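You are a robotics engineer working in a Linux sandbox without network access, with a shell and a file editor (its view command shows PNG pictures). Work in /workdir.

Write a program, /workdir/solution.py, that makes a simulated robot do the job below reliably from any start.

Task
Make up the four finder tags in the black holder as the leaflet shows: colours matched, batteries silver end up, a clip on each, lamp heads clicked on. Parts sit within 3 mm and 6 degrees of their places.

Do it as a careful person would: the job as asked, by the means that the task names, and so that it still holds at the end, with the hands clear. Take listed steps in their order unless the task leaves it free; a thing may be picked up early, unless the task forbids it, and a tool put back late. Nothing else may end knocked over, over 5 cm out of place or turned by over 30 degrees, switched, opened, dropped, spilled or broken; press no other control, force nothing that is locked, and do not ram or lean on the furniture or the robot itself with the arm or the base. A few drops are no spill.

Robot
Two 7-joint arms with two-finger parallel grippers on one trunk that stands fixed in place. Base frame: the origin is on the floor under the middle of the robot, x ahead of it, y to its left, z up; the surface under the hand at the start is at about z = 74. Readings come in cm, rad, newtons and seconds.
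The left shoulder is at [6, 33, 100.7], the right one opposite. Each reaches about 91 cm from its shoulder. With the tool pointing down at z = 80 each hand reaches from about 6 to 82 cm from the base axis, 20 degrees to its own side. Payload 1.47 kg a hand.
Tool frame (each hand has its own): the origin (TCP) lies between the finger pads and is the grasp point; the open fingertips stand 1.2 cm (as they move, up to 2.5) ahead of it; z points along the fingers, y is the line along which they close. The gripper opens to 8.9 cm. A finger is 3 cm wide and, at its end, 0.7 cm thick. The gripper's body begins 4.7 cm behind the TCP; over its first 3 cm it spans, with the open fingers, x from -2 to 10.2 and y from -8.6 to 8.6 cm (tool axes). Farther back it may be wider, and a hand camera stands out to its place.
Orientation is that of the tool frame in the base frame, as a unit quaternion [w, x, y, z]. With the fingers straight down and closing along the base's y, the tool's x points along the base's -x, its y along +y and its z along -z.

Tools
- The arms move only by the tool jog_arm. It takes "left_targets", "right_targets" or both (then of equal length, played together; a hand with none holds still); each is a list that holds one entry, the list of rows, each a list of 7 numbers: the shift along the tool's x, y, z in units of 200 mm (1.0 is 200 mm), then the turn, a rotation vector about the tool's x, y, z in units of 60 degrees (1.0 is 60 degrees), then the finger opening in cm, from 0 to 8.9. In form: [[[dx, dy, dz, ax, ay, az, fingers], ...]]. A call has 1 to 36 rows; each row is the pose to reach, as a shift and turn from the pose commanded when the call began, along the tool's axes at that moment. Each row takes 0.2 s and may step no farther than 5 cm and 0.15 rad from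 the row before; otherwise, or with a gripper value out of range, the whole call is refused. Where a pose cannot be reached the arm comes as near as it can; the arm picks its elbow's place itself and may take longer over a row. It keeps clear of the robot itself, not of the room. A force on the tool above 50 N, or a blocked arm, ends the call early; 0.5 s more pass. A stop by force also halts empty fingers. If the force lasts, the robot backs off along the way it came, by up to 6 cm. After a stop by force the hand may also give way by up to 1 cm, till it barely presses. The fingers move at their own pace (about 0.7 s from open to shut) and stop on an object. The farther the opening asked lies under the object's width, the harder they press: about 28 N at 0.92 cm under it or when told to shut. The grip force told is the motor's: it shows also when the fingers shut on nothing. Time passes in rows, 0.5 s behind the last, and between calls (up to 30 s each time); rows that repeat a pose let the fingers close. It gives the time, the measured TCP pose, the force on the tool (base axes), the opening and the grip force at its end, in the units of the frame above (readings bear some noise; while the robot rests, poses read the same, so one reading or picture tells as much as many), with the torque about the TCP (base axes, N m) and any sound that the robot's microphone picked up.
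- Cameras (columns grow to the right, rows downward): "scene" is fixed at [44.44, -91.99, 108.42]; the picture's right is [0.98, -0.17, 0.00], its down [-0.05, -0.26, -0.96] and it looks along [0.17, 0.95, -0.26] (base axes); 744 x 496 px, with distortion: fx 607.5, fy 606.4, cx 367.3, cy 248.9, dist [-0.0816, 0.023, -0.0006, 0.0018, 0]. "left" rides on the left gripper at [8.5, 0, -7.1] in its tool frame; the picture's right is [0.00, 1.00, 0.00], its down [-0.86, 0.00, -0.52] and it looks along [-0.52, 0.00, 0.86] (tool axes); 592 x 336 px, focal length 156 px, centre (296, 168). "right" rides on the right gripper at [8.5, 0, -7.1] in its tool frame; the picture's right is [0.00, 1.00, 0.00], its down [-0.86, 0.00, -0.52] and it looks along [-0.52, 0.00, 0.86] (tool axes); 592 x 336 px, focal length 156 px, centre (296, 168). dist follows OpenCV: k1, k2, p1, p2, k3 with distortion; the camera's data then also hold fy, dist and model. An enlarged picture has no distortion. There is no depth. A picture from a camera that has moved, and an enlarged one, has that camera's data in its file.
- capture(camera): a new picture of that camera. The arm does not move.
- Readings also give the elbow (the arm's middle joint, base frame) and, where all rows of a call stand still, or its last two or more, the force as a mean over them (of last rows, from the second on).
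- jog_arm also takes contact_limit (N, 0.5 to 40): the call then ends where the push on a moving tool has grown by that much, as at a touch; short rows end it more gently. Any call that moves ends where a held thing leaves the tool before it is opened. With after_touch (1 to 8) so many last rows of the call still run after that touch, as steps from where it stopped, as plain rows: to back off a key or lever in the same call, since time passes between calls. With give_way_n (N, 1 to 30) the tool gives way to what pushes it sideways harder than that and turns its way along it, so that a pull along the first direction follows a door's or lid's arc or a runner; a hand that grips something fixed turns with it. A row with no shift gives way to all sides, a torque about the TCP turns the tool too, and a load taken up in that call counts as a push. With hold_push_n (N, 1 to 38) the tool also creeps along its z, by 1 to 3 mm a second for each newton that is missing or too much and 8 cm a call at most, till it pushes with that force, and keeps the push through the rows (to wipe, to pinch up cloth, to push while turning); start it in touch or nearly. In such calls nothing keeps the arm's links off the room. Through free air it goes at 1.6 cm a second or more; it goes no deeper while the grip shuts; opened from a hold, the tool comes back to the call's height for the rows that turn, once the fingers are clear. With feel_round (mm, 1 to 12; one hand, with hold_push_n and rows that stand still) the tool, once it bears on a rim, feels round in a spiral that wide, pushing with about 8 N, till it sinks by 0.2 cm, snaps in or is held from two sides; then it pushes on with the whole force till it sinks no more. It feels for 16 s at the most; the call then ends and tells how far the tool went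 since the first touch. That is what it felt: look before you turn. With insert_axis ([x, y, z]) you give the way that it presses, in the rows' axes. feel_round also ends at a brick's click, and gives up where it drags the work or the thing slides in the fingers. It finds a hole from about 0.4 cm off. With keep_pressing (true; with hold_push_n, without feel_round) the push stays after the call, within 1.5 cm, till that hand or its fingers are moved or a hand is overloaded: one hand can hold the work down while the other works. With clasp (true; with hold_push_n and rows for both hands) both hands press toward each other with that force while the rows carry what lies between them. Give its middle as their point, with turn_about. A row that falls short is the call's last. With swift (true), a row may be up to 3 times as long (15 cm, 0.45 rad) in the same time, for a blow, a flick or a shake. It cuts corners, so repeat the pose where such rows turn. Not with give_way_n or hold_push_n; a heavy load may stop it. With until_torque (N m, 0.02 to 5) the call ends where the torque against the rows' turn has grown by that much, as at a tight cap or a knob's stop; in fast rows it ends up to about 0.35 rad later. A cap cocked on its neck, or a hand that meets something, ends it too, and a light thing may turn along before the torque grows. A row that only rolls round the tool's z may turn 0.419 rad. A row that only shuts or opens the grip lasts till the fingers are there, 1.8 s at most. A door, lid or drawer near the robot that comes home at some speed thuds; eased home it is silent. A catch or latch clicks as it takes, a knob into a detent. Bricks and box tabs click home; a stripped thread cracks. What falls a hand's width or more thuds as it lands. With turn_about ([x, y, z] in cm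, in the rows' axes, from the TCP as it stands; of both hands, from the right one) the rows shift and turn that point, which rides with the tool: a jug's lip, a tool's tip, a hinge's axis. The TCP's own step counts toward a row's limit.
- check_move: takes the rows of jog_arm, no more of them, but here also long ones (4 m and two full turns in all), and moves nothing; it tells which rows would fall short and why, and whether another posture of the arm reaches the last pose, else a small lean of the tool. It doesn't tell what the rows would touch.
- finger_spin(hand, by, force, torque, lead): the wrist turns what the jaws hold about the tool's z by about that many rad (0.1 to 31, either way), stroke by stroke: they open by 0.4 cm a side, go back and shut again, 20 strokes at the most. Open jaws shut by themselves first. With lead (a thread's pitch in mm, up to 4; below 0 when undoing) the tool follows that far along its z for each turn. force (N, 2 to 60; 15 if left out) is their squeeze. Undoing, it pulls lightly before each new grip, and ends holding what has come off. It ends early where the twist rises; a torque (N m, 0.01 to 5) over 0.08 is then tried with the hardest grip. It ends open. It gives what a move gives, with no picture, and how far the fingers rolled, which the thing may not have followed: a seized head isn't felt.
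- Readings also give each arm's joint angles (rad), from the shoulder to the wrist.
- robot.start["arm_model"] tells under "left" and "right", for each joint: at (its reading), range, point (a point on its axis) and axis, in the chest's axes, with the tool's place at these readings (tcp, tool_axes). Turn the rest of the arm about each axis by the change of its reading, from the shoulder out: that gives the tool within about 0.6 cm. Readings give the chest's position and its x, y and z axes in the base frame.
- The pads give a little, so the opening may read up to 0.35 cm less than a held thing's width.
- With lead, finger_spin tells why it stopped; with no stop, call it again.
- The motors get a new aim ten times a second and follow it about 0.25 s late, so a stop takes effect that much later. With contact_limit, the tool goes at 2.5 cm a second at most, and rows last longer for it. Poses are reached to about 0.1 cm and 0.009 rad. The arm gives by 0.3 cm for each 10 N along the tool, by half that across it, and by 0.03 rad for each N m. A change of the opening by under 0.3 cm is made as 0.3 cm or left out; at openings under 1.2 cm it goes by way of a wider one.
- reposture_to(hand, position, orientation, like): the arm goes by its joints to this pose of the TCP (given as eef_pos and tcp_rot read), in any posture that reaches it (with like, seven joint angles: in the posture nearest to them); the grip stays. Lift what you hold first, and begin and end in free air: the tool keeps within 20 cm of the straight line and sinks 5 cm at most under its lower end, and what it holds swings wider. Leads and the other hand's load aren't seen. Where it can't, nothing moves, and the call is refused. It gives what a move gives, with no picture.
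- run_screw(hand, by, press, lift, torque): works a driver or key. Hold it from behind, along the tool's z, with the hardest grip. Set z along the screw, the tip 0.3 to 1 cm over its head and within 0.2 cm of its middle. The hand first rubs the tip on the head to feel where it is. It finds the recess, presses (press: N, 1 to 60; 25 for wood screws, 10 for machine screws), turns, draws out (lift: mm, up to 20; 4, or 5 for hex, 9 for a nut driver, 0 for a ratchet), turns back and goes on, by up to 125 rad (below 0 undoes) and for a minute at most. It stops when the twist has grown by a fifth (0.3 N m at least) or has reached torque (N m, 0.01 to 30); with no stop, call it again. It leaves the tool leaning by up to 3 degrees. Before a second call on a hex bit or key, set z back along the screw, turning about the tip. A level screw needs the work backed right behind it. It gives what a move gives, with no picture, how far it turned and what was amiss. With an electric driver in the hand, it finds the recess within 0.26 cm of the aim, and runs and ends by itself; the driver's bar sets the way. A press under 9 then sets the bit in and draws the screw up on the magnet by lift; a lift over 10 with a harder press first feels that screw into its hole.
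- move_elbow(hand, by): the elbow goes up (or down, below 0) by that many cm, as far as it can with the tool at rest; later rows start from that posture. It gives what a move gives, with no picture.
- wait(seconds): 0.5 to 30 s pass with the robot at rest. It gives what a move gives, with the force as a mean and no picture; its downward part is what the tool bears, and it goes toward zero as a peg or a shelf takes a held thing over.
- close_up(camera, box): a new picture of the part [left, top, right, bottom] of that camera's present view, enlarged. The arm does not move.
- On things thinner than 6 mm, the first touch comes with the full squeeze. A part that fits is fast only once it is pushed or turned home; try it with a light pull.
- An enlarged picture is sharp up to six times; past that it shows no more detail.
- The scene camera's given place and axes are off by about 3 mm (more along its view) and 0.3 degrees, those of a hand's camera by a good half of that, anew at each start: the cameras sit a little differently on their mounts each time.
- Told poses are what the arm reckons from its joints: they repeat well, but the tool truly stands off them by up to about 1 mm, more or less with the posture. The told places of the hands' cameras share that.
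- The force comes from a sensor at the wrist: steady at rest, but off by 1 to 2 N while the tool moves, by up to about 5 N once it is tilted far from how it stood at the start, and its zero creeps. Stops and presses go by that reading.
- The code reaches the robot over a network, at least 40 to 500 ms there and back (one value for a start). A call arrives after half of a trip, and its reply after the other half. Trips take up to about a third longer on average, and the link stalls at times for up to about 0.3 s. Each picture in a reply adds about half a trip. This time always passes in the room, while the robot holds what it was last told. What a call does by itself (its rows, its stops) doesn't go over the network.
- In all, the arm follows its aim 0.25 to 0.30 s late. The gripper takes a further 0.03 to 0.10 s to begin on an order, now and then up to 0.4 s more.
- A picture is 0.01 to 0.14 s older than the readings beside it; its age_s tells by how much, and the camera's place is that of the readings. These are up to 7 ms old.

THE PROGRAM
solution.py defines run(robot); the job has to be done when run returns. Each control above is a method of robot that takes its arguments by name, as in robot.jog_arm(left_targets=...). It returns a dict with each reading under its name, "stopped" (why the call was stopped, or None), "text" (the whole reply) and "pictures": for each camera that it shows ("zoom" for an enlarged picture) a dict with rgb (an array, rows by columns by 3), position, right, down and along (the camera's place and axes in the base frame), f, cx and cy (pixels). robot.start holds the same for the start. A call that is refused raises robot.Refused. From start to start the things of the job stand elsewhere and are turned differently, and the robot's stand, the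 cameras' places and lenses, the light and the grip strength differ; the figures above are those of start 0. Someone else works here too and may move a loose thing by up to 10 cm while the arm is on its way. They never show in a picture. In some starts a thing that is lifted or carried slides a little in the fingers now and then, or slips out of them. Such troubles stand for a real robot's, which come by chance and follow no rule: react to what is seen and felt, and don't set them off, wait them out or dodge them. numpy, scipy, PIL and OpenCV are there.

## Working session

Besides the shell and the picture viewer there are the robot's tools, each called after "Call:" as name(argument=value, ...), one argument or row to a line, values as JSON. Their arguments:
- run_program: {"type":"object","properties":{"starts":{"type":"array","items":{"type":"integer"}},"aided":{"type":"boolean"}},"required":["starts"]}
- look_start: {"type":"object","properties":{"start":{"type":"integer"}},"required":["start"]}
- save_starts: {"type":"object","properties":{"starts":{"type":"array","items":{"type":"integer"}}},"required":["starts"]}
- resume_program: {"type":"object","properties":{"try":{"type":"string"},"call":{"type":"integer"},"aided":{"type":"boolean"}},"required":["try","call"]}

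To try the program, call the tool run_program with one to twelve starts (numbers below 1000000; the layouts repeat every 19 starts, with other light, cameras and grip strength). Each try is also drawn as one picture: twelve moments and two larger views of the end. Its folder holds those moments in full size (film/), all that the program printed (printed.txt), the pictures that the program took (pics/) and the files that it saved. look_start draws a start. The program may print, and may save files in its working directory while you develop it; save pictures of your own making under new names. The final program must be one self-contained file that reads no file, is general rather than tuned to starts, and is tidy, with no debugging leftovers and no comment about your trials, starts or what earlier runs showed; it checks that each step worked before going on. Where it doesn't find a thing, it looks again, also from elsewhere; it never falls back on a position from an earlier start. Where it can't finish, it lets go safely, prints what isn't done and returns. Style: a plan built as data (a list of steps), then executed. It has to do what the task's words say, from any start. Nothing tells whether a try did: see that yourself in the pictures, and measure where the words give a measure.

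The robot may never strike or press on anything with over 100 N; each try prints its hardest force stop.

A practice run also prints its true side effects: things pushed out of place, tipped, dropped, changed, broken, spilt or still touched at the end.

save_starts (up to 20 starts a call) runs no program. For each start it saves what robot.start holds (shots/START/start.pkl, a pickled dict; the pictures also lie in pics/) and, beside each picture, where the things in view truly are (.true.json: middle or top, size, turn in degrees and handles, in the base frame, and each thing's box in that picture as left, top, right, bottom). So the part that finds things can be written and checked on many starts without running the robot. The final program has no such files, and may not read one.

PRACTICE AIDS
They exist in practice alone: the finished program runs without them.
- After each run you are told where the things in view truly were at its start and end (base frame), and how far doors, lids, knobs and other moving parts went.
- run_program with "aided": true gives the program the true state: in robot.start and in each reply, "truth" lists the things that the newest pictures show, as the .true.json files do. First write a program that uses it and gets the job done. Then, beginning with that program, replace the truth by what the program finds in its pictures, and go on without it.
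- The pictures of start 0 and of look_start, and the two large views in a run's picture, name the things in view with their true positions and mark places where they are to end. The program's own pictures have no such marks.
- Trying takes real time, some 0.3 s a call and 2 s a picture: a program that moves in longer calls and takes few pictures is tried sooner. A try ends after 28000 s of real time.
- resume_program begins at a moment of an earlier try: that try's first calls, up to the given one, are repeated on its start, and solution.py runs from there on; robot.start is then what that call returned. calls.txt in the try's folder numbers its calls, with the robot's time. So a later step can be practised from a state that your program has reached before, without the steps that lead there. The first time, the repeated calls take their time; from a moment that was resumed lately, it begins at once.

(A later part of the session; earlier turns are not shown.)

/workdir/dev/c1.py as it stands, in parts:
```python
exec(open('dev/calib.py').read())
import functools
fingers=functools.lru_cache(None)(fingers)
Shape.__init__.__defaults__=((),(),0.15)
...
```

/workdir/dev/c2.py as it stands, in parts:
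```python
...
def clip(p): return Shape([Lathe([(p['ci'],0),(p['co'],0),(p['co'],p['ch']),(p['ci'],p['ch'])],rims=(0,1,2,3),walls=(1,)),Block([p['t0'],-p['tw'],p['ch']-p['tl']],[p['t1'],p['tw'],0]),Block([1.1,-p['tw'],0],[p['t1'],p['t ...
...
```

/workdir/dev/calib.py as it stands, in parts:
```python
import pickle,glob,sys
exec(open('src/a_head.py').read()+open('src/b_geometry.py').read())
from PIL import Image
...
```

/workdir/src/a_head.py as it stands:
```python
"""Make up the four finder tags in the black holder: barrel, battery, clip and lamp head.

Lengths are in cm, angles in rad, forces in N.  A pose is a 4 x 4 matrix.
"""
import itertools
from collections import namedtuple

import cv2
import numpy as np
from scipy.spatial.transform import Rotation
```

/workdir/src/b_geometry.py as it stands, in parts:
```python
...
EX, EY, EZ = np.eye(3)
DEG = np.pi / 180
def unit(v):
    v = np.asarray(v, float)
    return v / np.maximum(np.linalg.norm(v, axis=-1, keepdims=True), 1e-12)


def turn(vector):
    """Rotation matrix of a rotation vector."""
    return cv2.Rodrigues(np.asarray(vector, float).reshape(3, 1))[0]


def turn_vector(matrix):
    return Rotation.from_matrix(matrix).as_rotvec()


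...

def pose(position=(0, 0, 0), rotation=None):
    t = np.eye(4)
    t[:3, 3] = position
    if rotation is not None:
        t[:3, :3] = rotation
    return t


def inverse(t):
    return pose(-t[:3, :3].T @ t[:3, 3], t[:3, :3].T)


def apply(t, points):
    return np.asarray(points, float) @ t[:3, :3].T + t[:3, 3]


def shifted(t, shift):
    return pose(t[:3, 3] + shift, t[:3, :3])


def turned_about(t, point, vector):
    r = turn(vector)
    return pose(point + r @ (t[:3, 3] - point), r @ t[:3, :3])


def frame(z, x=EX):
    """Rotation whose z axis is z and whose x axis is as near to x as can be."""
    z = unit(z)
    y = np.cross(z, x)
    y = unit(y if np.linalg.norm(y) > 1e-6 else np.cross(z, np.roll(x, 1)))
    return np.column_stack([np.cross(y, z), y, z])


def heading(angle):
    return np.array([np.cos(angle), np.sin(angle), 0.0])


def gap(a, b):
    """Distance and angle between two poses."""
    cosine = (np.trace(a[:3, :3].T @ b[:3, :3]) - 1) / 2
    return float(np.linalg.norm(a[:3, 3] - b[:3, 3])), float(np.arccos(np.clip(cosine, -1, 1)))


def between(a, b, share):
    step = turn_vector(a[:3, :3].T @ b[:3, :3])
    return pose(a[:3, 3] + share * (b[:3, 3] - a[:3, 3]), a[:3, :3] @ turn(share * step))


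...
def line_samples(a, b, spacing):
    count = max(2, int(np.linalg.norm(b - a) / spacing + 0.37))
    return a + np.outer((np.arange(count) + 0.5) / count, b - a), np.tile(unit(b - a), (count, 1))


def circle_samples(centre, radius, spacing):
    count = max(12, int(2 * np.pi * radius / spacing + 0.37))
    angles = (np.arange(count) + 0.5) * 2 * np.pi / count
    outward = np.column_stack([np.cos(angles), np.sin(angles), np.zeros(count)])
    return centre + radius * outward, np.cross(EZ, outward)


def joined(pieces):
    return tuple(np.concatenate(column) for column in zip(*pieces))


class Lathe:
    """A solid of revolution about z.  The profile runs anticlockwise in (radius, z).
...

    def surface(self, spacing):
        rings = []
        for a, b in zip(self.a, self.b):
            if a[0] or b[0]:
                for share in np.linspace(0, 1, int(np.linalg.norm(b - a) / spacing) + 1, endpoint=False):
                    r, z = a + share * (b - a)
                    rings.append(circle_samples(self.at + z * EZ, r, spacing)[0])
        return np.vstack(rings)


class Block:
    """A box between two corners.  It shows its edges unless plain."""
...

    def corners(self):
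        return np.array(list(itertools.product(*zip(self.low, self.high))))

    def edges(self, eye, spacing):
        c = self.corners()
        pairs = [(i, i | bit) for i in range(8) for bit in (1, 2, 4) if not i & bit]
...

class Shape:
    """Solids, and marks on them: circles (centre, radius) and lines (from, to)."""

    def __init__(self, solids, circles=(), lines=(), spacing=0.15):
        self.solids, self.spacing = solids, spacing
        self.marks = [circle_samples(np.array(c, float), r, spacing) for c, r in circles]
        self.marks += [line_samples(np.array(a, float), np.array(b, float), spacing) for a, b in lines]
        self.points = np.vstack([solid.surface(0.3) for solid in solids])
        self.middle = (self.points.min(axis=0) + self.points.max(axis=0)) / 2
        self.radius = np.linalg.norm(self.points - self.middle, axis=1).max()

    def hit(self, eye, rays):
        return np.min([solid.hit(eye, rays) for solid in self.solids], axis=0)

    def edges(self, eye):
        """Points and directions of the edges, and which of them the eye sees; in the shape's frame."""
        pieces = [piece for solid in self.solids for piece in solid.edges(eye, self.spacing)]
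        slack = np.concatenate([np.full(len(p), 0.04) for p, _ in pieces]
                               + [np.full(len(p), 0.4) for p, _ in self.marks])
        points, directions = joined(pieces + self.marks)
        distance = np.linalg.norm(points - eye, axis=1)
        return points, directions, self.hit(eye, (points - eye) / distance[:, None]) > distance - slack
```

```bash
cd /workdir && python - <<'E'
s=open('src/b_geometry.py').read()
i=s.index('class Shape:')
s=s[:i]+'''class Shape:
    """Solids, and marks on them: circles (centre, radius) and lines (from, to).

    probes are (paint, points) inside the shape, margins (paint, points) just outside it.
    """

    def __init__(self, solids, circles=(), lines=(), probes=(), margins=(), spacing=0.15):
        self.solids, self.probes, self.margins, self.spacing = solids, probes, margins, spacing
        self.marks = [circle_samples(np.array(c, float), r, spacing) for c, r in circles]
        self.marks += [line_samples(np.array(a, float), np.array(b, float), spacing) for a, b in lines]

    @functools.cached_property
    def points(self):
        return np.vstack([solid.surface(0.3) for solid in self.solids])

    @functools.cached_property
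    def middle(self):
        return (self.points.min(axis=0) + self.points.max(axis=0)) / 2

    @functools.cached_property
    def radius(self):
        return np.linalg.norm(self.points - self.middle, axis=1).max()

    def hit(self, eye, rays):
        return np.min([solid.hit(eye, rays) for solid in self.solids], axis=0)

    def edges(self, eye):
        """Points and directions of the edges that the eye sees, in the shape's frame."""
        pieces = [piece for solid in self.solids for piece in solid.edges(eye, self.spacing)]
        slack = np.concatenate([np.full(len(p), 0.04) for p, _ in pieces]
                               + [np.full(len(p), 0.4) for p, _ in self.marks])
        points, directions = joined(pieces + self.marks)
        distance = np.linalg.norm(points - eye, axis=1)
        seen = self.hit(eye, (points - eye) / distance[:, None]) > distance - slack
        return points[seen], directions[seen]
'''
s=s.replace('''    def surface(self, spacing):
        rings = []''','''    def corners(self):
        return np.vstack([circle_samples(self.at + z * EZ, r, 0.5)[0] for r, z in self.a])

    def surface(self, spacing):
        rings = []''')
open('src/b_geometry.py','w').write(s)
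h=open('src/a_head.py').read().replace('import itertools','import functools\nimport itertools')
open('src/a_head.py','w').write(h)
E
cat > src/c_things.py <<'E'


# ---------------------------------------------------------------- the things of the job

COLOURS = ("red", "yellow", "green", "blue")
HOLE_PLACES = dict(zip(COLOURS, (9.3, 3.1, -3.1, -9.3)))
ROW_PLACES = (7.8, 2.6, -2.6, -7.8)
HOLDER_TOP, HOLE_FLOOR = 2.58, 0.5
RACK_TOP, RACK_FLOOR = 1.83, 0.5
BARREL_SHOULDER, BARREL_TOP, BARREL_FLOOR = 5.0, 6.4, 1.5
BATTERY_TOP = 4.4
RING_HEIGHT = 0.71
HEAD_TOP = 4.25


def rings(radius, heights, count):
    return np.array([radius * heading(2 * np.pi * (k + 0.5 * i) / count) + z * EZ
                     for i, z in enumerate(heights) for k in range(count)])


def lattice(xs, ys, zs):
    return np.array(list(itertools.product(xs, ys, zs)), float)


def outline(corners):
    return list(zip(corners, corners[1:] + corners[:1]))


HOLDER = Shape(
    [Block((-3.39, -12.14, 0), (3.39, 12.14, HOLDER_TOP))]
    + [Block((-1.2, side * 12.14, 0), (1.2, side * 14.41, 0.25)) for side in (-1, 1)],
    circles=[((0, y, HOLDER_TOP), 1.29) for y in HOLE_PLACES.values()],
    lines=[line for y in HOLE_PLACES.values() for line in outline(
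        [(x, y + dy, HOLDER_TOP + 0.02) for x, dy in ((-3.108, -1.4), (-2.005, -1.4), (-2.005, 1.4), (-3.108, 1.4))])],
    probes=[(colour, lattice([-2.55], y + np.linspace(-1, 1, 5), [HOLDER_TOP])) for colour, y in HOLE_PLACES.items()]
    + [("dark", lattice([-1, 2.8], np.linspace(-11.5, 11.5, 8), [HOLDER_TOP]))],
    spacing=0.3)

RACK = Shape(
    [Block((-1.774, -9.78, 0), (1.774, 9.78, RACK_TOP))],
    circles=[((0, y, RACK_TOP), 0.694) for y in ROW_PLACES],
    probes=[("wood", lattice([-1.3, 1.3], np.linspace(-9.4, 9.4, 12), [RACK_TOP])),
            ("dark", lattice([0], ROW_PLACES, [RACK_TOP, RACK_TOP + 0.5]))],
    margins=[("wood", lattice([-2.6, 2.6], np.linspace(-9, 9, 5), [RACK_TOP])),
             ("wood", lattice([-1, 0, 1], [-10.6, 10.6], [RACK_TOP]))],
    spacing=0.3)

PEG_BOARD = Shape(
    [Block((-2.18, -9.78, 0), (2.18, 9.78, 0.55))]
    + [Lathe([(0, 0.55), (1.025, 0.55), (1.025, 3.5), (0.82, 3.5), (0.82, 4.1), (0.65, 4.3), (0, 4.3)],
             rims=(2, 5), walls=(1, 3), at=(0, y, 0)) for y in ROW_PLACES],
    probes=[("wood", lattice([-1.7, 1.7], np.linspace(-9.4, 9.4, 12), [0.55])),
            ("wood", lattice([0], ROW_PLACES, [2.0, 3.0, 4.0]))],
    margins=[("wood", lattice([-3.0, 3.0], np.linspace(-9, 9, 5), [0.55])),
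             ("wood", lattice([-1, 0, 1], [-10.6, 10.6], [0.55]))],
    spacing=0.3)

BARREL = Shape(
    [Lathe([(0, 0), (1.0, 0), (1.09, 0.1), (1.09, BARREL_SHOULDER), (0.89, BARREL_SHOULDER), (0.89, 6.3),
            (0.82, BARREL_TOP), (0.645, BARREL_TOP), (0.56, 6.2), (0.56, BARREL_FLOOR), (0, BARREL_FLOOR)],
           rims=(2, 3, 6, 7), walls=(2, 4))],
    probes=[("own", rings(0.75, np.linspace(0.3, 4.7, 7), 5)), ("own", rings(0.72, [5.4, 6.1], 5))],
    margins=[("own", rings(1.8, [0.3, 5.0], 8)), ("own", lattice([0], [0], [-0.9, 7.5]))])

BATTERY = Shape(
    [Lathe([(0, 0), (0.5, 0), (0.5, 2.92), (0.5, 4.25), (0.18, 4.25), (0.18, BATTERY_TOP), (0, BATTERY_TOP)],
           rims=(1, 2, 3), walls=(1, 2))],
    probes=[("dark", rings(0.25, np.linspace(0.3, 2.6, 6), 3)), ("grey", rings(0.25, [3.3, 3.7, 4.1], 3))],
    margins=[("dark", rings(1.2, [0.5, 2.2], 6)), ("dark", lattice([0], [0], [-0.7, 5.0]))],
    spacing=0.1)

CLIP = Shape(
    [Lathe([(0.93, 0), (1.3, 0), (1.3, RING_HEIGHT), (0.93, RING_HEIGHT)], rims=(0, 1, 2, 3), walls=(1,)),
     Block((1.33, -0.485, RING_HEIGHT - 3.09), (1.58, 0.485, RING_HEIGHT))],
    probes=[("grey", rings(1.11, [0.2, 0.55], 12)),
            ("grey", lattice([1.45], [-0.25, 0.25], np.linspace(-2.2, 0.4, 8)))],
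    margins=[("grey", rings(2.1, [0.35], 10)), ("grey", lattice([1.45], [-1.2, 1.2], [-2.0, -1.2]))],
    spacing=0.12)

HEAD = Shape(
    [Lathe([(0, 1.0), (0.986, 1.0), (0.986, 0), (1.276, 0), (1.276, 1.8), (1.218, 1.8), (1.218, 3.39),
            (0.946, 4.0), (0.45, HEAD_TOP), (0, HEAD_TOP)], rims=(2, 3, 4, 7), walls=(3, 5, 6))],
    probes=[("dark", rings(0.95, [0.25, 0.85, 1.45], 6)), ("own", rings(0.85, [2.2, 2.9, 3.6], 6))],
    margins=[("own", rings(2.0, [2.9], 8)), ("own", lattice([0], [0], [5.0])), ("dark", rings(2.0, [0.8], 8))])


class Thing:
    """Something on the table; at is its pose, or None while its place is not known."""

    def __init__(self, name, shape, colour=None, at=None):
        self.name, self.shape, self.colour, self.at = name, shape, colour, at

    def paint(self, name):
        return self.colour if name == "own" else name

    @property
    def middle(self):
        return apply(self.at, self.shape.middle)

    @property
    def points(self):
        return apply(self.at, self.shape.points)


# ---------------------------------------------------------------- the hand

WIDEST = 8.9
PAD_HALF_WIDTH, PAD_LENGTH = 1.5, 3.8
MOUNT = pose((8.5, 0, -7.1), np.column_stack([(0, 1, 0), (-0.8563, 0, -0.5165), (-0.5165, 0, 0.8563)]))


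def tip_reach(opening):
    """How far ahead of the TCP the fingertips stand: they swing forward as they close."""
    return np.sqrt(5.5 ** 2 - (3.5465 - (8.89 - opening) / 2) ** 2) - 3.004


@functools.lru_cache(maxsize=None)
def hand_shape(opening):
    tip, inner = tip_reach(opening), opening / 2
    knuckle = min(5.2 + 0.52 * opening, 8.6)
    finger = [(1.6, inner, inner + 0.72, 0, 4.2), (0.8, inner, inner + 1.4, 1.05, 4.2),
              (1.6, inner, inner + 1.9, 3.6, 6.0), (1.9, inner, inner + 3.6, 5.2, 7.5), (1.9, 0, knuckle, 6.4, 11.0)]
    solids = [Block((-x, side * y0, tip - near), (x, side * y1, tip - far), plain=True)
              for x, y0, y1, near, far in finger for side in (-1, 1)]
    body = [((-2.3, -5.3, -4.4), (2.3, 5.3, -8)), ((-3.8, -5.3, -8), (3.8, 5.3, -15)),
            ((-5.4, -1.9, -7.8), (-3, 1.9, -12.2)), ((-4.2, -4.2, -15), (4.2, 4.2, -22)),
            ((7.0, -1.5, -6.2), (10.6, 1.5, -9.8)), ((3.5, -1.0, -8.3), (8, 1.0, -12.5))]
    solids += [Block(low, high, plain=True) for low, high in body]
    return Shape(solids)


def finger_marks(opening):
    """The crisp edges of the fingertips, by which a hand's camera is calibrated."""
    tip, inner = tip_reach(opening), opening / 2
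    lines = [((-1.1, inner, tip - 0.132), (1.1, inner, tip - 0.132)),
             ((-1.478, inner, tip - 0.5), (-1.478, inner, tip - 1.3)),
             ((1.552, inner + 0.7, tip - 0.35), (1.552, inner + 0.7, tip - 1.0)),
             ((1.4, inner + 0.3, tip - 0.035), (1.4, inner + 0.6, tip - 0.035))]
    return Shape([Block((-2.3, -5.3, -4.4), (2.3, 5.3, -8), plain=True)], spacing=0.06,
                 lines=[np.multiply(line, (1, side, 1)) for line in lines for side in (-1, 1)])
E
cat > src/d_vision.py <<'E'


# ---------------------------------------------------------------- pictures

PAINTS = ("table", "grey", "dark", "wood") + COLOURS
HUES = {"wood": (0.14, -0.15), "red": (0.82, 0.05), "yellow": (0.11, -0.9), "green": (-0.62, -0.33),
        "blue": (-0.4, 0.6)}
Fit = namedtuple("Fit", "at support count")


def log_colours(rgb, blur):
    """Red over green, blue over green and brightness, all as logarithms."""
    logs = np.log(cv2.GaussianBlur(rgb.astype(np.float32), (0, 0), blur) + 8)
    return logs[..., 0] - logs[..., 1], logs[..., 2] - logs[..., 1], logs.mean(axis=2)


def table_tint(rgb):
    """The commonest bright, slightly warm colour of a picture, which is the table's."""
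    red, blue, level = log_colours(rgb, 2.0)
    colours = np.column_stack([red.ravel(), blue.ravel()])[level.ravel() > np.log(75)]
    tint = np.array([0.03, -0.12])
    for radius in (0.15, 0.1, 0.06, 0.04, 0.03):
        near = colours[np.linalg.norm(colours - tint, axis=1) < radius]
        tint = np.median(near, axis=0) if len(near) else tint
    return tint


class View:
    """A picture from a hand's camera, with the poses of the camera and the tool."""

    def __init__(self, picture, mount, opening, tint):
        axes = np.column_stack([picture[name] for name in ("right", "down", "along")])
        self.tool = pose(picture["position"], Rotation.from_matrix(axes).as_matrix()) @ inverse(MOUNT)
        self.camera = self.tool @ mount
        self.eye = self.camera[:3, 3]
        self.rgb, self.focal = picture["rgb"], picture["f"]
        self.centre = np.array([picture["cx"], picture["cy"]]) - 0.5
        self.size = np.array(self.rgb.shape[1::-1])
        self.opening, self.tint = opening, tint
        self.hand = Thing("hand", hand_shape(round(opening, 1)), at=self.tool)
        self.layers = {}

    def project(self, points):
        local = (np.asarray(points) - self.eye) @ self.camera[:3, :3]
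        depth = np.maximum(local[..., 2:], 0.3)
        return local[..., :2] / depth * self.focal + self.centre, depth[..., 0]

    def shows(self, pixels, border=3):
        return np.all((pixels > border) & (pixels < self.size - 1 - border), axis=-1)

    def scale(self, point):
        """Pixels to the cm at a point."""
        return self.focal / float(self.project(point)[1])

    def unhidden(self, points, things):
        distance = np.linalg.norm(points - self.eye, axis=1)
        rays = (points - self.eye) / distance[:, None]
        seen = np.ones(len(points), bool)
        for thing in things:
            seen &= thing.shape.hit(apply(inverse(thing.at), self.eye), rays @ thing.at[:3, :3]) > distance - 0.15
        return seen

    def cover(self, thing, grow=0):
        """The pixels that a thing covers."""
        mask = np.zeros(self.rgb.shape[:2], np.uint8)
        for solid in thing.shape.solids:
            pixels, depth = self.project(apply(thing.at, solid.corners()))
            if depth.min() > 0.3:
                cv2.fillConvexPoly(mask, cv2.convexHull(np.round(pixels).astype(np.int32)), 1)
        return cv2.dilate(mask, np.ones((2 * grow + 1,) * 2, np.uint8)) > 0

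    @functools.cached_property
    def blind(self):
        return self.cover(self.hand, grow=2)

    @functools.cached_property
    def paints(self):
        """The paint of each pixel, as an index into PAINTS."""
        red, blue, level = log_colours(self.rgb, 0.6 + self.focal / 700)
        red, blue = red - self.tint[0], blue - self.tint[1]
        paints = np.where(blue - 0.4 * red > 0.045, PAINTS.index("grey"), PAINTS.index("table"))
        paints[level < np.log(62)] = PAINTS.index("dark")
        best = np.zeros_like(red)
        for name, hue in HUES.items():
            strength = np.hypot(*hue)
            along = (red * hue[0] + blue * hue[1]) / strength
            match = along / (np.hypot(red, blue) + 1e-6)
            found = (along > 0.5 * strength) & (match > 0.85) & (match > best)
            paints[found], best[found] = PAINTS.index(name), match[found]
        return paints.astype(np.uint8)

    def evidence(self, paint, known=()):
        """For each pixel: 1 where it has this paint, -1 on the bare table, near 0 on other things."""
        values = np.full(len(PAINTS), -0.25, np.float32)
        values[PAINTS.index("table")], values[PAINTS.index(paint)] = -1, 1
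        image = values[self.paints]
        for thing in known:
            if any(thing.paint(name) == paint for name, _ in thing.shape.probes):
                grow = int(0.1 * min(self.scale(thing.middle), 100)) + 1
                image[self.cover(thing, grow) & (image > 0)] = -0.1
        image[self.blind] = 0
        return image

    def layer(self, level):
        """Brightness and colour, blurred for edges of a given coarseness, and the grain of their slopes."""
        if level not in self.layers:
            r, g, b = cv2.split(cv2.GaussianBlur(self.rgb.astype(np.float32), (0, 0), 0.7 * 2 ** level))
            layer = np.dstack([(r + g + b) / 3, 1.2 * (r - g), 1.2 * (b - (r + g) / 2)])
            step = 2 ** level
            grain = np.median(np.linalg.norm(layer[::4, step:] - layer[::4, :-step], axis=2))
            self.layers[level] = layer, grain
        return self.layers[level]

    def edges_near(self, pixels, normals, doubt):
        """Offsets along the normals at which edges lie, and how clear each one is (0 to 1)."""
        level = int(np.clip(np.log2(doubt / 2.5), 0, 2))
        layer, grain = self.layer(level)
        step = 0.5 * 2 ** level
        count = int(2.5 * doubt / step) + 5
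        offsets = np.arange(-count, count + 1) * step
        profile = 0
        for aside in (-3, 0, 3):
            spots = pixels[:, None] + offsets[:, None] * normals[:, None] \
                + aside * step * (normals[:, ::-1] * (1, -1))[:, None]
            profile = profile + cv2.remap(layer, spots.astype(np.float32), None, cv2.INTER_CUBIC,
                                          borderMode=cv2.BORDER_REPLICATE) / 3
        slope = np.linalg.norm(profile[:, 2:] - profile[:, :-2], axis=2)
        a, b, c = slope[:, :-2], slope[:, 1:-1], slope[:, 2:]
        clear = np.clip((b - 1.5 * grain) / (3 * grain + 4), 0, 1) * ((b > a) & (b >= c))
        return offsets[2:-2] + np.clip(0.5 * (a - c) / np.minimum(a - 2 * b + c, -1e-6), -1, 1) * step, clear


# ---------------------------------------------------------------- fitting a shape to edges

def in_the_way(view, middle, radius, things):
    """The things that may hide something from a camera."""
    distance = np.linalg.norm(middle - view.eye)
    line = (middle - view.eye) / distance
    offsets = [thing.middle - view.eye for thing in things]
    return [thing for thing, offset in zip(things, offsets)
            if np.linalg.norm(offset - np.clip(offset @ line, 0, distance) * line) < radius + thing.shape.radius]


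def edge_equations(view, shape, at, base, pivot, hiders, doubt):
    """How the shape's edges move in a picture with its pose, and where edges lie near them."""
    placed = base @ at
    points, directions = shape.edges(apply(inverse(placed), view.eye))
    points, directions = apply(placed, points), directions @ placed[:3, :3].T
    pixels, depth = view.project(points)
    seen = view.shows(pixels) & view.unhidden(points, hiders)
    if seen.sum() < 4:
        return None
    points, directions, pixels, depth = points[seen], directions[seen], pixels[seen], depth[seen]
    along = view.project(points + 0.01 * directions)[0] - pixels
    normals = unit(along[:, ::-1] * (1, -1))
    outward = np.sum(normals * (pixels - view.centre), axis=1) / view.focal
    slope = np.column_stack([normals, -outward]) * (view.focal / depth)[:, None]
    pull = slope @ view.camera[:3, :3].T @ base[:3, :3]
    jacobian = np.hstack([pull, np.cross(apply(inverse(base), points) - pivot, pull)])
    share = np.minimum(np.linalg.norm(along, axis=1) * 100 * shape.spacing / 4, 1)
    return (jacobian, slope[:, :2], share) + view.edges_near(pixels, normals, doubt)


def fit(shapes, views, start, spread, reach, others=(), held=False, pivot=None):
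    """Move a shape (one for each view) from start till its edges lie on those in the pictures.

    The pose is in the tool's frame if held.  spread is how far it is expected to be off start,
    along and about that frame's axes; reach is how far edges are looked for at first.
    """
    bases = [view.tool if held else np.eye(4) for view in views]
    middle = apply(start, shapes[0].middle)
    pivot = middle if pivot is None else pivot
    hiders = [in_the_way(view, apply(base, middle), shape.radius + reach, others)
              + ([view.hand] if pivot is middle else []) for view, base, shape in zip(views, bases, shapes)]
    scales = [view.scale(apply(base, middle)) for view, base in zip(views, bases)]
    slack = 0.04 if len(views) > 1 and not held else 1e-4
    prior = 1 / np.r_[spread, np.full(2 * len(views), slack)] ** 2
    state, at, support, count = np.zeros(len(prior)), start, 0.0, 0.0
    rounds = int(np.log(max(reach * max(scales) / 1.2, 1)) / np.log(1.6)) + 3
    for k in range(rounds):
        blocks = []
        for i, view in enumerate(views):
            doubt = max(reach * scales[i] / 1.6 ** k, 1.2)
            found = edge_equations(view, shapes[i], at, bases[i], pivot + state[:3], hiders[i], doubt)
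            if found:
                jacobian = np.zeros((len(found[0]), len(state)))
                jacobian[:, :6], jacobian[:, 6 + 2 * i:8 + 2 * i] = found[:2]
                blocks.append((jacobian, doubt) + found[2:])
        if not blocks:
            return Fit(start, 0.0, 0.0)
        linear = np.r_[state[:6], np.zeros(len(state) - 6)]
        for _ in range(4):
            normal, right, support, count = np.diag(prior), -prior * linear, 0.0, 0.0
            for jacobian, doubt, share, offsets, clear in blocks:
                misses = offsets - (jacobian @ (state - linear))[:, None]
                votes = clear * np.exp(-0.5 * (misses / doubt) ** 2)
                best = np.arange(len(votes)), votes.argmax(axis=1)
                weight = share * votes[best] / (1 + (misses[best] / (0.6 * doubt)) ** 2) / doubt ** 2
                normal = normal + jacobian.T @ (jacobian * weight[:, None])
                right = right + jacobian.T @ (weight * offsets[best])
                support, count = support + share @ votes[best], count + share.sum()
            state = linear + np.linalg.solve(normal, right)
        at = shifted(turned_about(start, pivot, state[3:6]), state[:3])
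    return Fit(at, support / count, count)
E
cat > src/e_arm.py <<'E'


# ---------------------------------------------------------------- the arms

class Trouble(Exception):
    """A step did not go as planned."""


class Chain:
    """An arm's joints, to foresee its posture at a tool pose."""

    def __init__(self, start, side):
        model = start["arm_model"][side]
        chest = pose(start["chest position"], np.transpose(start["chest axes"]))
        self.zero = np.array(model["at"])
        self.points = apply(chest, model["point"])
        self.axes = unit(np.array(model["axis"]) @ chest[:3, :3].T)
        self.tool = chest @ pose(model["tcp"], Rotation.from_matrix(np.transpose(model["tool_axes"])).as_matrix())

    def forward(self, joints):
        """Tool poses, and points and axes of the joints, for rows of joint angles."""
        moved = np.tile(np.eye(4), (len(joints), 1, 1))
        points, axes = [], []
        for point, axis, angles in zip(self.points, self.axes, (joints - self.zero).T):
            points.append(moved[:, :3, :3] @ point + moved[:, :3, 3])
            axes.append(moved[:, :3, :3] @ axis)
            moved[:, :3, :3] = moved[:, :3, :3] @ Rotation.from_rotvec(np.outer(angles, axis)).as_matrix()
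            moved[:, :3, 3] = points[-1] - moved[:, :3, :3] @ point
        return moved @ self.tool, np.stack(points, axis=1), np.stack(axes, axis=1)

    def solve(self, targets):
        """Elbow-up joint angles for tool poses, and how awkward each posture is (inf: out of reach)."""
        wrists = targets[:, :3, 3] - 24 * targets[:, :3, 2] - self.points[0]
        joints = np.tile([0, 0.3, 0, 1.8, 0, 1.3, 0], (len(targets), 1))
        joints[:, 0] = np.arctan2(wrists[:, 1], wrists[:, 0]) * np.sign(self.axes[0, 2])
        freedom = np.array([1, 1, 0.15, 1, 1, 1, 1])
        for k in range(24):
            tools, points, axes = self.forward(joints)
            turns = turn_vector(targets[:, :3, :3] @ tools[:, :3, :3].transpose(0, 2, 1))
            if k < 2:
                joints[:, 6] += np.sum(turns * axes[:, 6], axis=1)
                continue
            error = np.hstack([(targets[:, :3, 3] - tools[:, :3, 3]) / 30, turns])
            rates = np.concatenate([np.cross(axes, tools[:, None, :3, 3] - points) / 30, axes], axis=2)
            rates = rates * freedom[:, None]
            normal = rates.transpose(0, 2, 1) @ rates + 2e-3 * np.eye(6)
            steps = (rates @ np.linalg.solve(normal, error[..., None]))[..., 0] * freedom
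            joints += steps / np.maximum(np.abs(steps).max(axis=1, keepdims=True) / 0.3, 1)
        joints[:, 6] = (joints[:, 6] + np.pi) % (2 * np.pi) - np.pi
        margins = np.column_stack([joints[:, 3] - 0.75, 2.95 - joints[:, 3], 2.75 - np.abs(joints[:, 6]),
                                   joints[:, 5] - 0.15, 2.9 - joints[:, 5], 2.2 - np.abs(joints[:, 4])])
        cost = np.sum(np.clip(1 - margins / 0.4, 0, None) ** 2, axis=1) + 0.05 * joints[:, 6] ** 2
        reached = (np.linalg.norm(error, axis=1) < 0.01) & (margins.min(axis=1) > 0)
        return joints, np.where(reached, cost, np.inf)


class Arm:
    """One arm with its gripper and camera."""

    def __init__(self, robot, side):
        self.robot, self.side = robot, side
        self.chain = Chain(robot.start, side)
        self.width = WIDEST
        self.mount, self.calibrated = MOUNT, False
        self.tint = table_tint(robot.start["pictures"][side]["rgb"])
        self.offset = np.zeros(3)
        self.read(robot.start)
        self.first_view = View(robot.start["pictures"][side], MOUNT, self.opening, self.tint)
        self.offset = apply(inverse(self.tool), self.first_view.tool[:3, 3])
        self.read(robot.start)

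    def read(self, reply):
        reading = {key[len(self.side) + 1:]: value for key, value in reply.items() if key.startswith(self.side)}
        turned = Rotation.from_quat(np.roll(reading["tcp_rot"], -1)).as_matrix()
        self.tool = pose(reading["eef_pos"], turned) @ pose(self.offset)
        self.joints = np.array(reading["joint angles"])
        self.opening = reading["opening"]
        self.force = np.array(reading.get("mean force", reading["contact_force"]))
        self.stopped, self.text = reply["stopped"], reply["text"]

    def rows(self, poses):
        steps = [inverse(self.tool) @ target for target in poses]
        return [[[*map(float, step[:3, 3] / 20), *map(float, turn_vector(step[:3, :3]) / (60 * DEG)),
                  float(self.width)] for step in steps]]

    def follow(self, poses, **options):
        """Play poses as rows; returns why the arm stopped early, or None."""
        while poses:
            count = next((k for k, target in enumerate(poses[:36]) if gap(self.tool, target)[1] > 2.4), 36)
            self.read(self.robot.jog_arm(**{self.side + "_targets": self.rows(poses[:count])}, **options))
            if self.stopped or (poses[count:] and gap(self.tool, poses[count - 1])[0] > 1):
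                return self.stopped or "it fell short"
            poses = poses[count:]
        return None

    def line(self, waypoints, pace):
        """Poses from the present one through waypoints, at most pace cm apart."""
        poses = [self.tool]
        for target in waypoints:
            start = poses[-1]
            distance, angle = gap(start, target)
            count = int(max(distance / pace, angle / min(0.11, pace / 10))) + 1
            poses += [between(start, target, (k + 1) / count) for k in range(count)]
        return poses[1:]

    def go(self, *waypoints, pace=3.0, **options):
        """Move through waypoints in free air."""
        stopped = self.follow(self.line(waypoints, pace) + [waypoints[-1]], **options)
        distance, angle = gap(self.tool, waypoints[-1])
        if stopped or distance > 0.4 or angle > 2 * DEG:
            raise Trouble(f"the {self.side} arm did not get there: {stopped or 'it fell short'}")

    def set_fingers(self, width):
        self.width = float(np.clip(width, 0, WIDEST))
        self.follow([self.tool] * 2)

    def reposture(self, target):
        joints = self.chain.solve(target[None])[0][0]
        told = target @ pose(-self.offset)
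        self.read(self.robot.reposture_to(
            hand=self.side, position=told[:3, 3].tolist(), like=joints.tolist(),
            orientation=np.roll(Rotation.from_matrix(told[:3, :3]).as_quat(), 1).tolist()))

    def view(self, points=None):
        """A picture: the whole view, or one enlarged as far as it still holds the points."""
        if points is None:
            picture = self.robot.capture(camera=self.side)["pictures"][self.side]
        else:
            wide = self.first_view
            pixels = wide.project(apply(wide.camera @ inverse(self.tool @ self.mount), points))[0]
            low, high = np.clip(pixels.min(axis=0), 0, wide.size), np.clip(pixels.max(axis=0), 0, wide.size)
            half = wide.size / 2 * np.clip(np.max((high - low) / wide.size), 1 / 6, 0.9)
            middle = np.clip((low + high) / 2, half, wide.size - half)
            box = np.r_[middle - half, middle + half].tolist()
            picture = self.robot.close_up(camera=self.side, box=box)["pictures"]["zoom"]
        view = View(picture, self.mount, self.opening, self.tint)
        keep(view, picture, self)  #dev
        return view

    def calibrate(self):
        """Find how the camera truly sits on the hand, from where it sees the fingertips."""
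        views = []
        for width, sides in ((WIDEST, [(-1,), (1,)]), (2.4, [(-1, 1)])):
            self.set_fingers(width)
            for both in sides:
                tips = lattice([-2, 2], np.outer(both, width / 2 + np.array([-0.5, 1.3])).ravel(),
                               tip_reach(width) + np.array([-1.6, 0.4]))
                views.append(self.view(apply(self.tool, tips)))
        found = fit([finger_marks(view.opening) for view in views], views, np.eye(4),
                    (0.2,) * 3 + (0.003,) * 3, 0.2, held=True, pivot=MOUNT[:3, 3])
        note("calibrate", self.side, found.at[:3, 3], turn_vector(found.at[:3, :3]), found.support)  #dev
        if found.support > 0.5:
            self.mount, self.calibrated = inverse(found.at) @ self.mount, True
E
cat > dev/devhooks.py <<'E'


# ---------------------------------------------------------------- development hooks
import pickle, time, os, traceback
DEV = dict(n=0, calls=0, t0=time.time(), truth=None, live=False)
def fmt(a):
    if isinstance(a, np.ndarray):
        if a.shape == (4, 4): return fmt(a[:3, 3]) + 'z' + fmt(a[:3, 2]) + 'x' + fmt(a[:3, 0])
        return '[' + ' '.join('%.3f' % v if abs(v) < 10 else '%.2f' % v for v in a.ravel()) + ']'
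    if isinstance(a, (float, np.floating)): return '%.3f' % a
    return str(a)
def note(*a):
    line = ' '.join(fmt(x) for x in a)
    if DEV['live']:
        with open('log.txt', 'a') as f: print(line, file=f)
    elif DEV.get('echo', True): print(line)
def keep(view, picture, arm):
    view.number = DEV['n']; DEV['n'] += 1
    if DEV['live']:
        pickle.dump(dict(picture=picture, mount=arm.mount, opening=arm.opening, tint=arm.tint, side=arm.side, truth=DEV['truth']), open('v%03d.pkl' % view.number, 'wb'))
        note('   view', view.number, 'f', int(view.focal))
class Logged:
    def __init__(s, robot):
        s.robot = robot; s.start = robot.start; s.Refused = robot.Refused; DEV['live'] = True; DEV['truth'] = robot.start.get('truth')
        pickle.dump(robot.start, open('start.pkl', 'wb'))
    def __getattr__(s, name):
        def call(**kw):
            DEV['calls'] += 1
            r = getattr(s.robot, name)(**kw)
            if r.get('truth'): DEV['truth'] = r['truth']
            if name not in ('capture', 'close_up', 'check_move'):
                h = kw.get('hand') or ('left' if 'left_targets' in kw else 'right')
                rows = kw.get(h + '_targets', [[]])[0]
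                extra = [l for l in r['text'].split('\n') if not l.startswith(('left_', 'right_', 'chest', 'time', 'truth'))]
                note('   #%d' % DEV['calls'], name[:3], h[0], len(rows), {k: v for k, v in kw.items() if k not in ('hand', 'position', 'orientation', 'like') and 'targets' not in k} or '', 't', r['time'], r[h + '_eef_pos'], 'w', r[h + '_opening'], 'g', r[h + '_grip_force'], 'F', r[h + '_contact_force'], 'q', np.round(r[h + '_joint angles'], 2).tolist(), r['stopped'] or '', ' | '.join(extra)[:300])
            return r
        return call
_run = run
def run(robot):
    try: _run(Logged(robot))
    finally: note('real seconds', time.time() - DEV['t0'], 'cpu', time.process_time())
E
cat > build.py <<'E'
"""python build.py [final | dev | path/to/experiment.py]"""
import glob,sys
def source(dev=True,extra=None):
    s=''.join(open(f).read() for f in sorted(glob.glob('/workdir/src/*.py')))
    if extra: s+='\n\n'+open(extra).read()
    if not dev: return ''.join(l for l in s.splitlines(True) if not l.rstrip().endswith('#dev'))
    if 'def run(' not in s: s+='\nrun=None\n'
    return s+open('/workdir/dev/devhooks.py').read()
if __name__=='__main__':
    m=sys.argv[1] if len(sys.argv)>1 else 'dev'
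    s=source(m!='final',m if m.endswith('.py') else None); compile(s,'solution.py','exec')
    open('/workdir/solution.py','w').write(s); print(m,len(s.splitlines()),'lines')
E
cat > dev/e5.py <<'E'
def looking(arm, eye, point, prefer):
    line = unit(point - eye); c=[]; cost=[]
    for roll in np.arange(-180,180,15)*DEG:
        for gam in (7,15,22):
            R = frame(line, heading(roll)) @ turn(EY*gam*DEG)
            c.append(pose(eye - R@MOUNT[:3,3], R)); cost.append(abs(roll-prefer)*2+(gam-7)/30)
    c=np.array(c); j,k=arm.chain.solve(c); i=np.argmin(k+cost); note('look',j[i],k[i],cost[i])
    return c[i]
def run(robot):
    arms={s:Arm(robot,s) for s in('left','right')}
    b=np.array([t['centre'] for t in robot.start['truth'] if t['name']=='battery'])
    hx,hy=b[:,0].mean()+11,b[:,1].max()-7.8-14.5
    pickle.dump((hx,hy,robot.start['truth']),open('station.pkl','wb'))
    park=lambda s: pose([25,55 if s=='left' else -55,102],frame(-EZ,EX))
    for s in arms: arms[s].reposture(park(s))
    for s,spots in (('left',[(-20,26),(-2,26)]),('right',[(-20,-20),(-2,-20),(-2,3),(-20,3)])):
        a=arms[s]
        for k,(dx,dy) in enumerate(spots):
            p=np.array([hx+dx,hy+dy,74.]); a.go(looking(a,p+30*EZ,p,0),pace=4.5)
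            if dx==-2 and not a.calibrated: a.calibrate(); a.set_fingers(WIDEST)
            note('survey',DEV['n']); a.view(p+lattice([-16,16],[-28,28],[0]))
        a.view()
        if s=='left': a.go(park(s),pace=4.5)
E
python build.py dev/e5.py && python - <<'E'
import sys; sys.path.insert(0,'.')
import build; exec(build.source())
st=pickle.load(open('shots/0/start.pkl','rb'))
class R: start=st
for s in('left','right'):
    a=Arm(R,s); print(a.offset,a.tint)
    T=np.array([pose([50,-12,100],frame(-EZ,EX)),pose([25,55 if s=='left' else -55,102],frame(-EZ,EX)),pose([65,0,83],frame([1,0,-.4],EZ))])
    t=time.time(); print(np.round(a.chain.solve(T)[0],2),a.chain.solve(T)[1]); t=time.time(); a.chain.solve(np.tile(T,(300,1,1))); print(time.time()-t)
E
```

```text
dev/e5.py 787 lines
[0.06798739 0.00303737 0.08771579] [ 0.03200436 -0.10617971]
[[ 0.8   0.57  0.    1.16 -0.    1.41  0.8 ]
 [-0.86 -0.65  0.    2.46 -0.    1.33 -0.86]
 [ 0.67  0.64 -0.02  1.87 -2.16  0.73  2.59]] [0.03170377 0.03683807 1.51325726]
0.10888457298278809
[ 0.03990674 -0.04069793 -0.01992216] [-0.04525805 -0.00123453]
[[ 0.45  0.04 -0.    1.9   0.    1.2   0.45]
 [-0.86 -0.65 -0.    2.46 -0.    1.33 -0.86]
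 [ 0.67  0.64 -0.02  1.87 -2.16  0.73  2.59]] [0.00993744 0.036835   1.51367366]
0.10813093185424805
```

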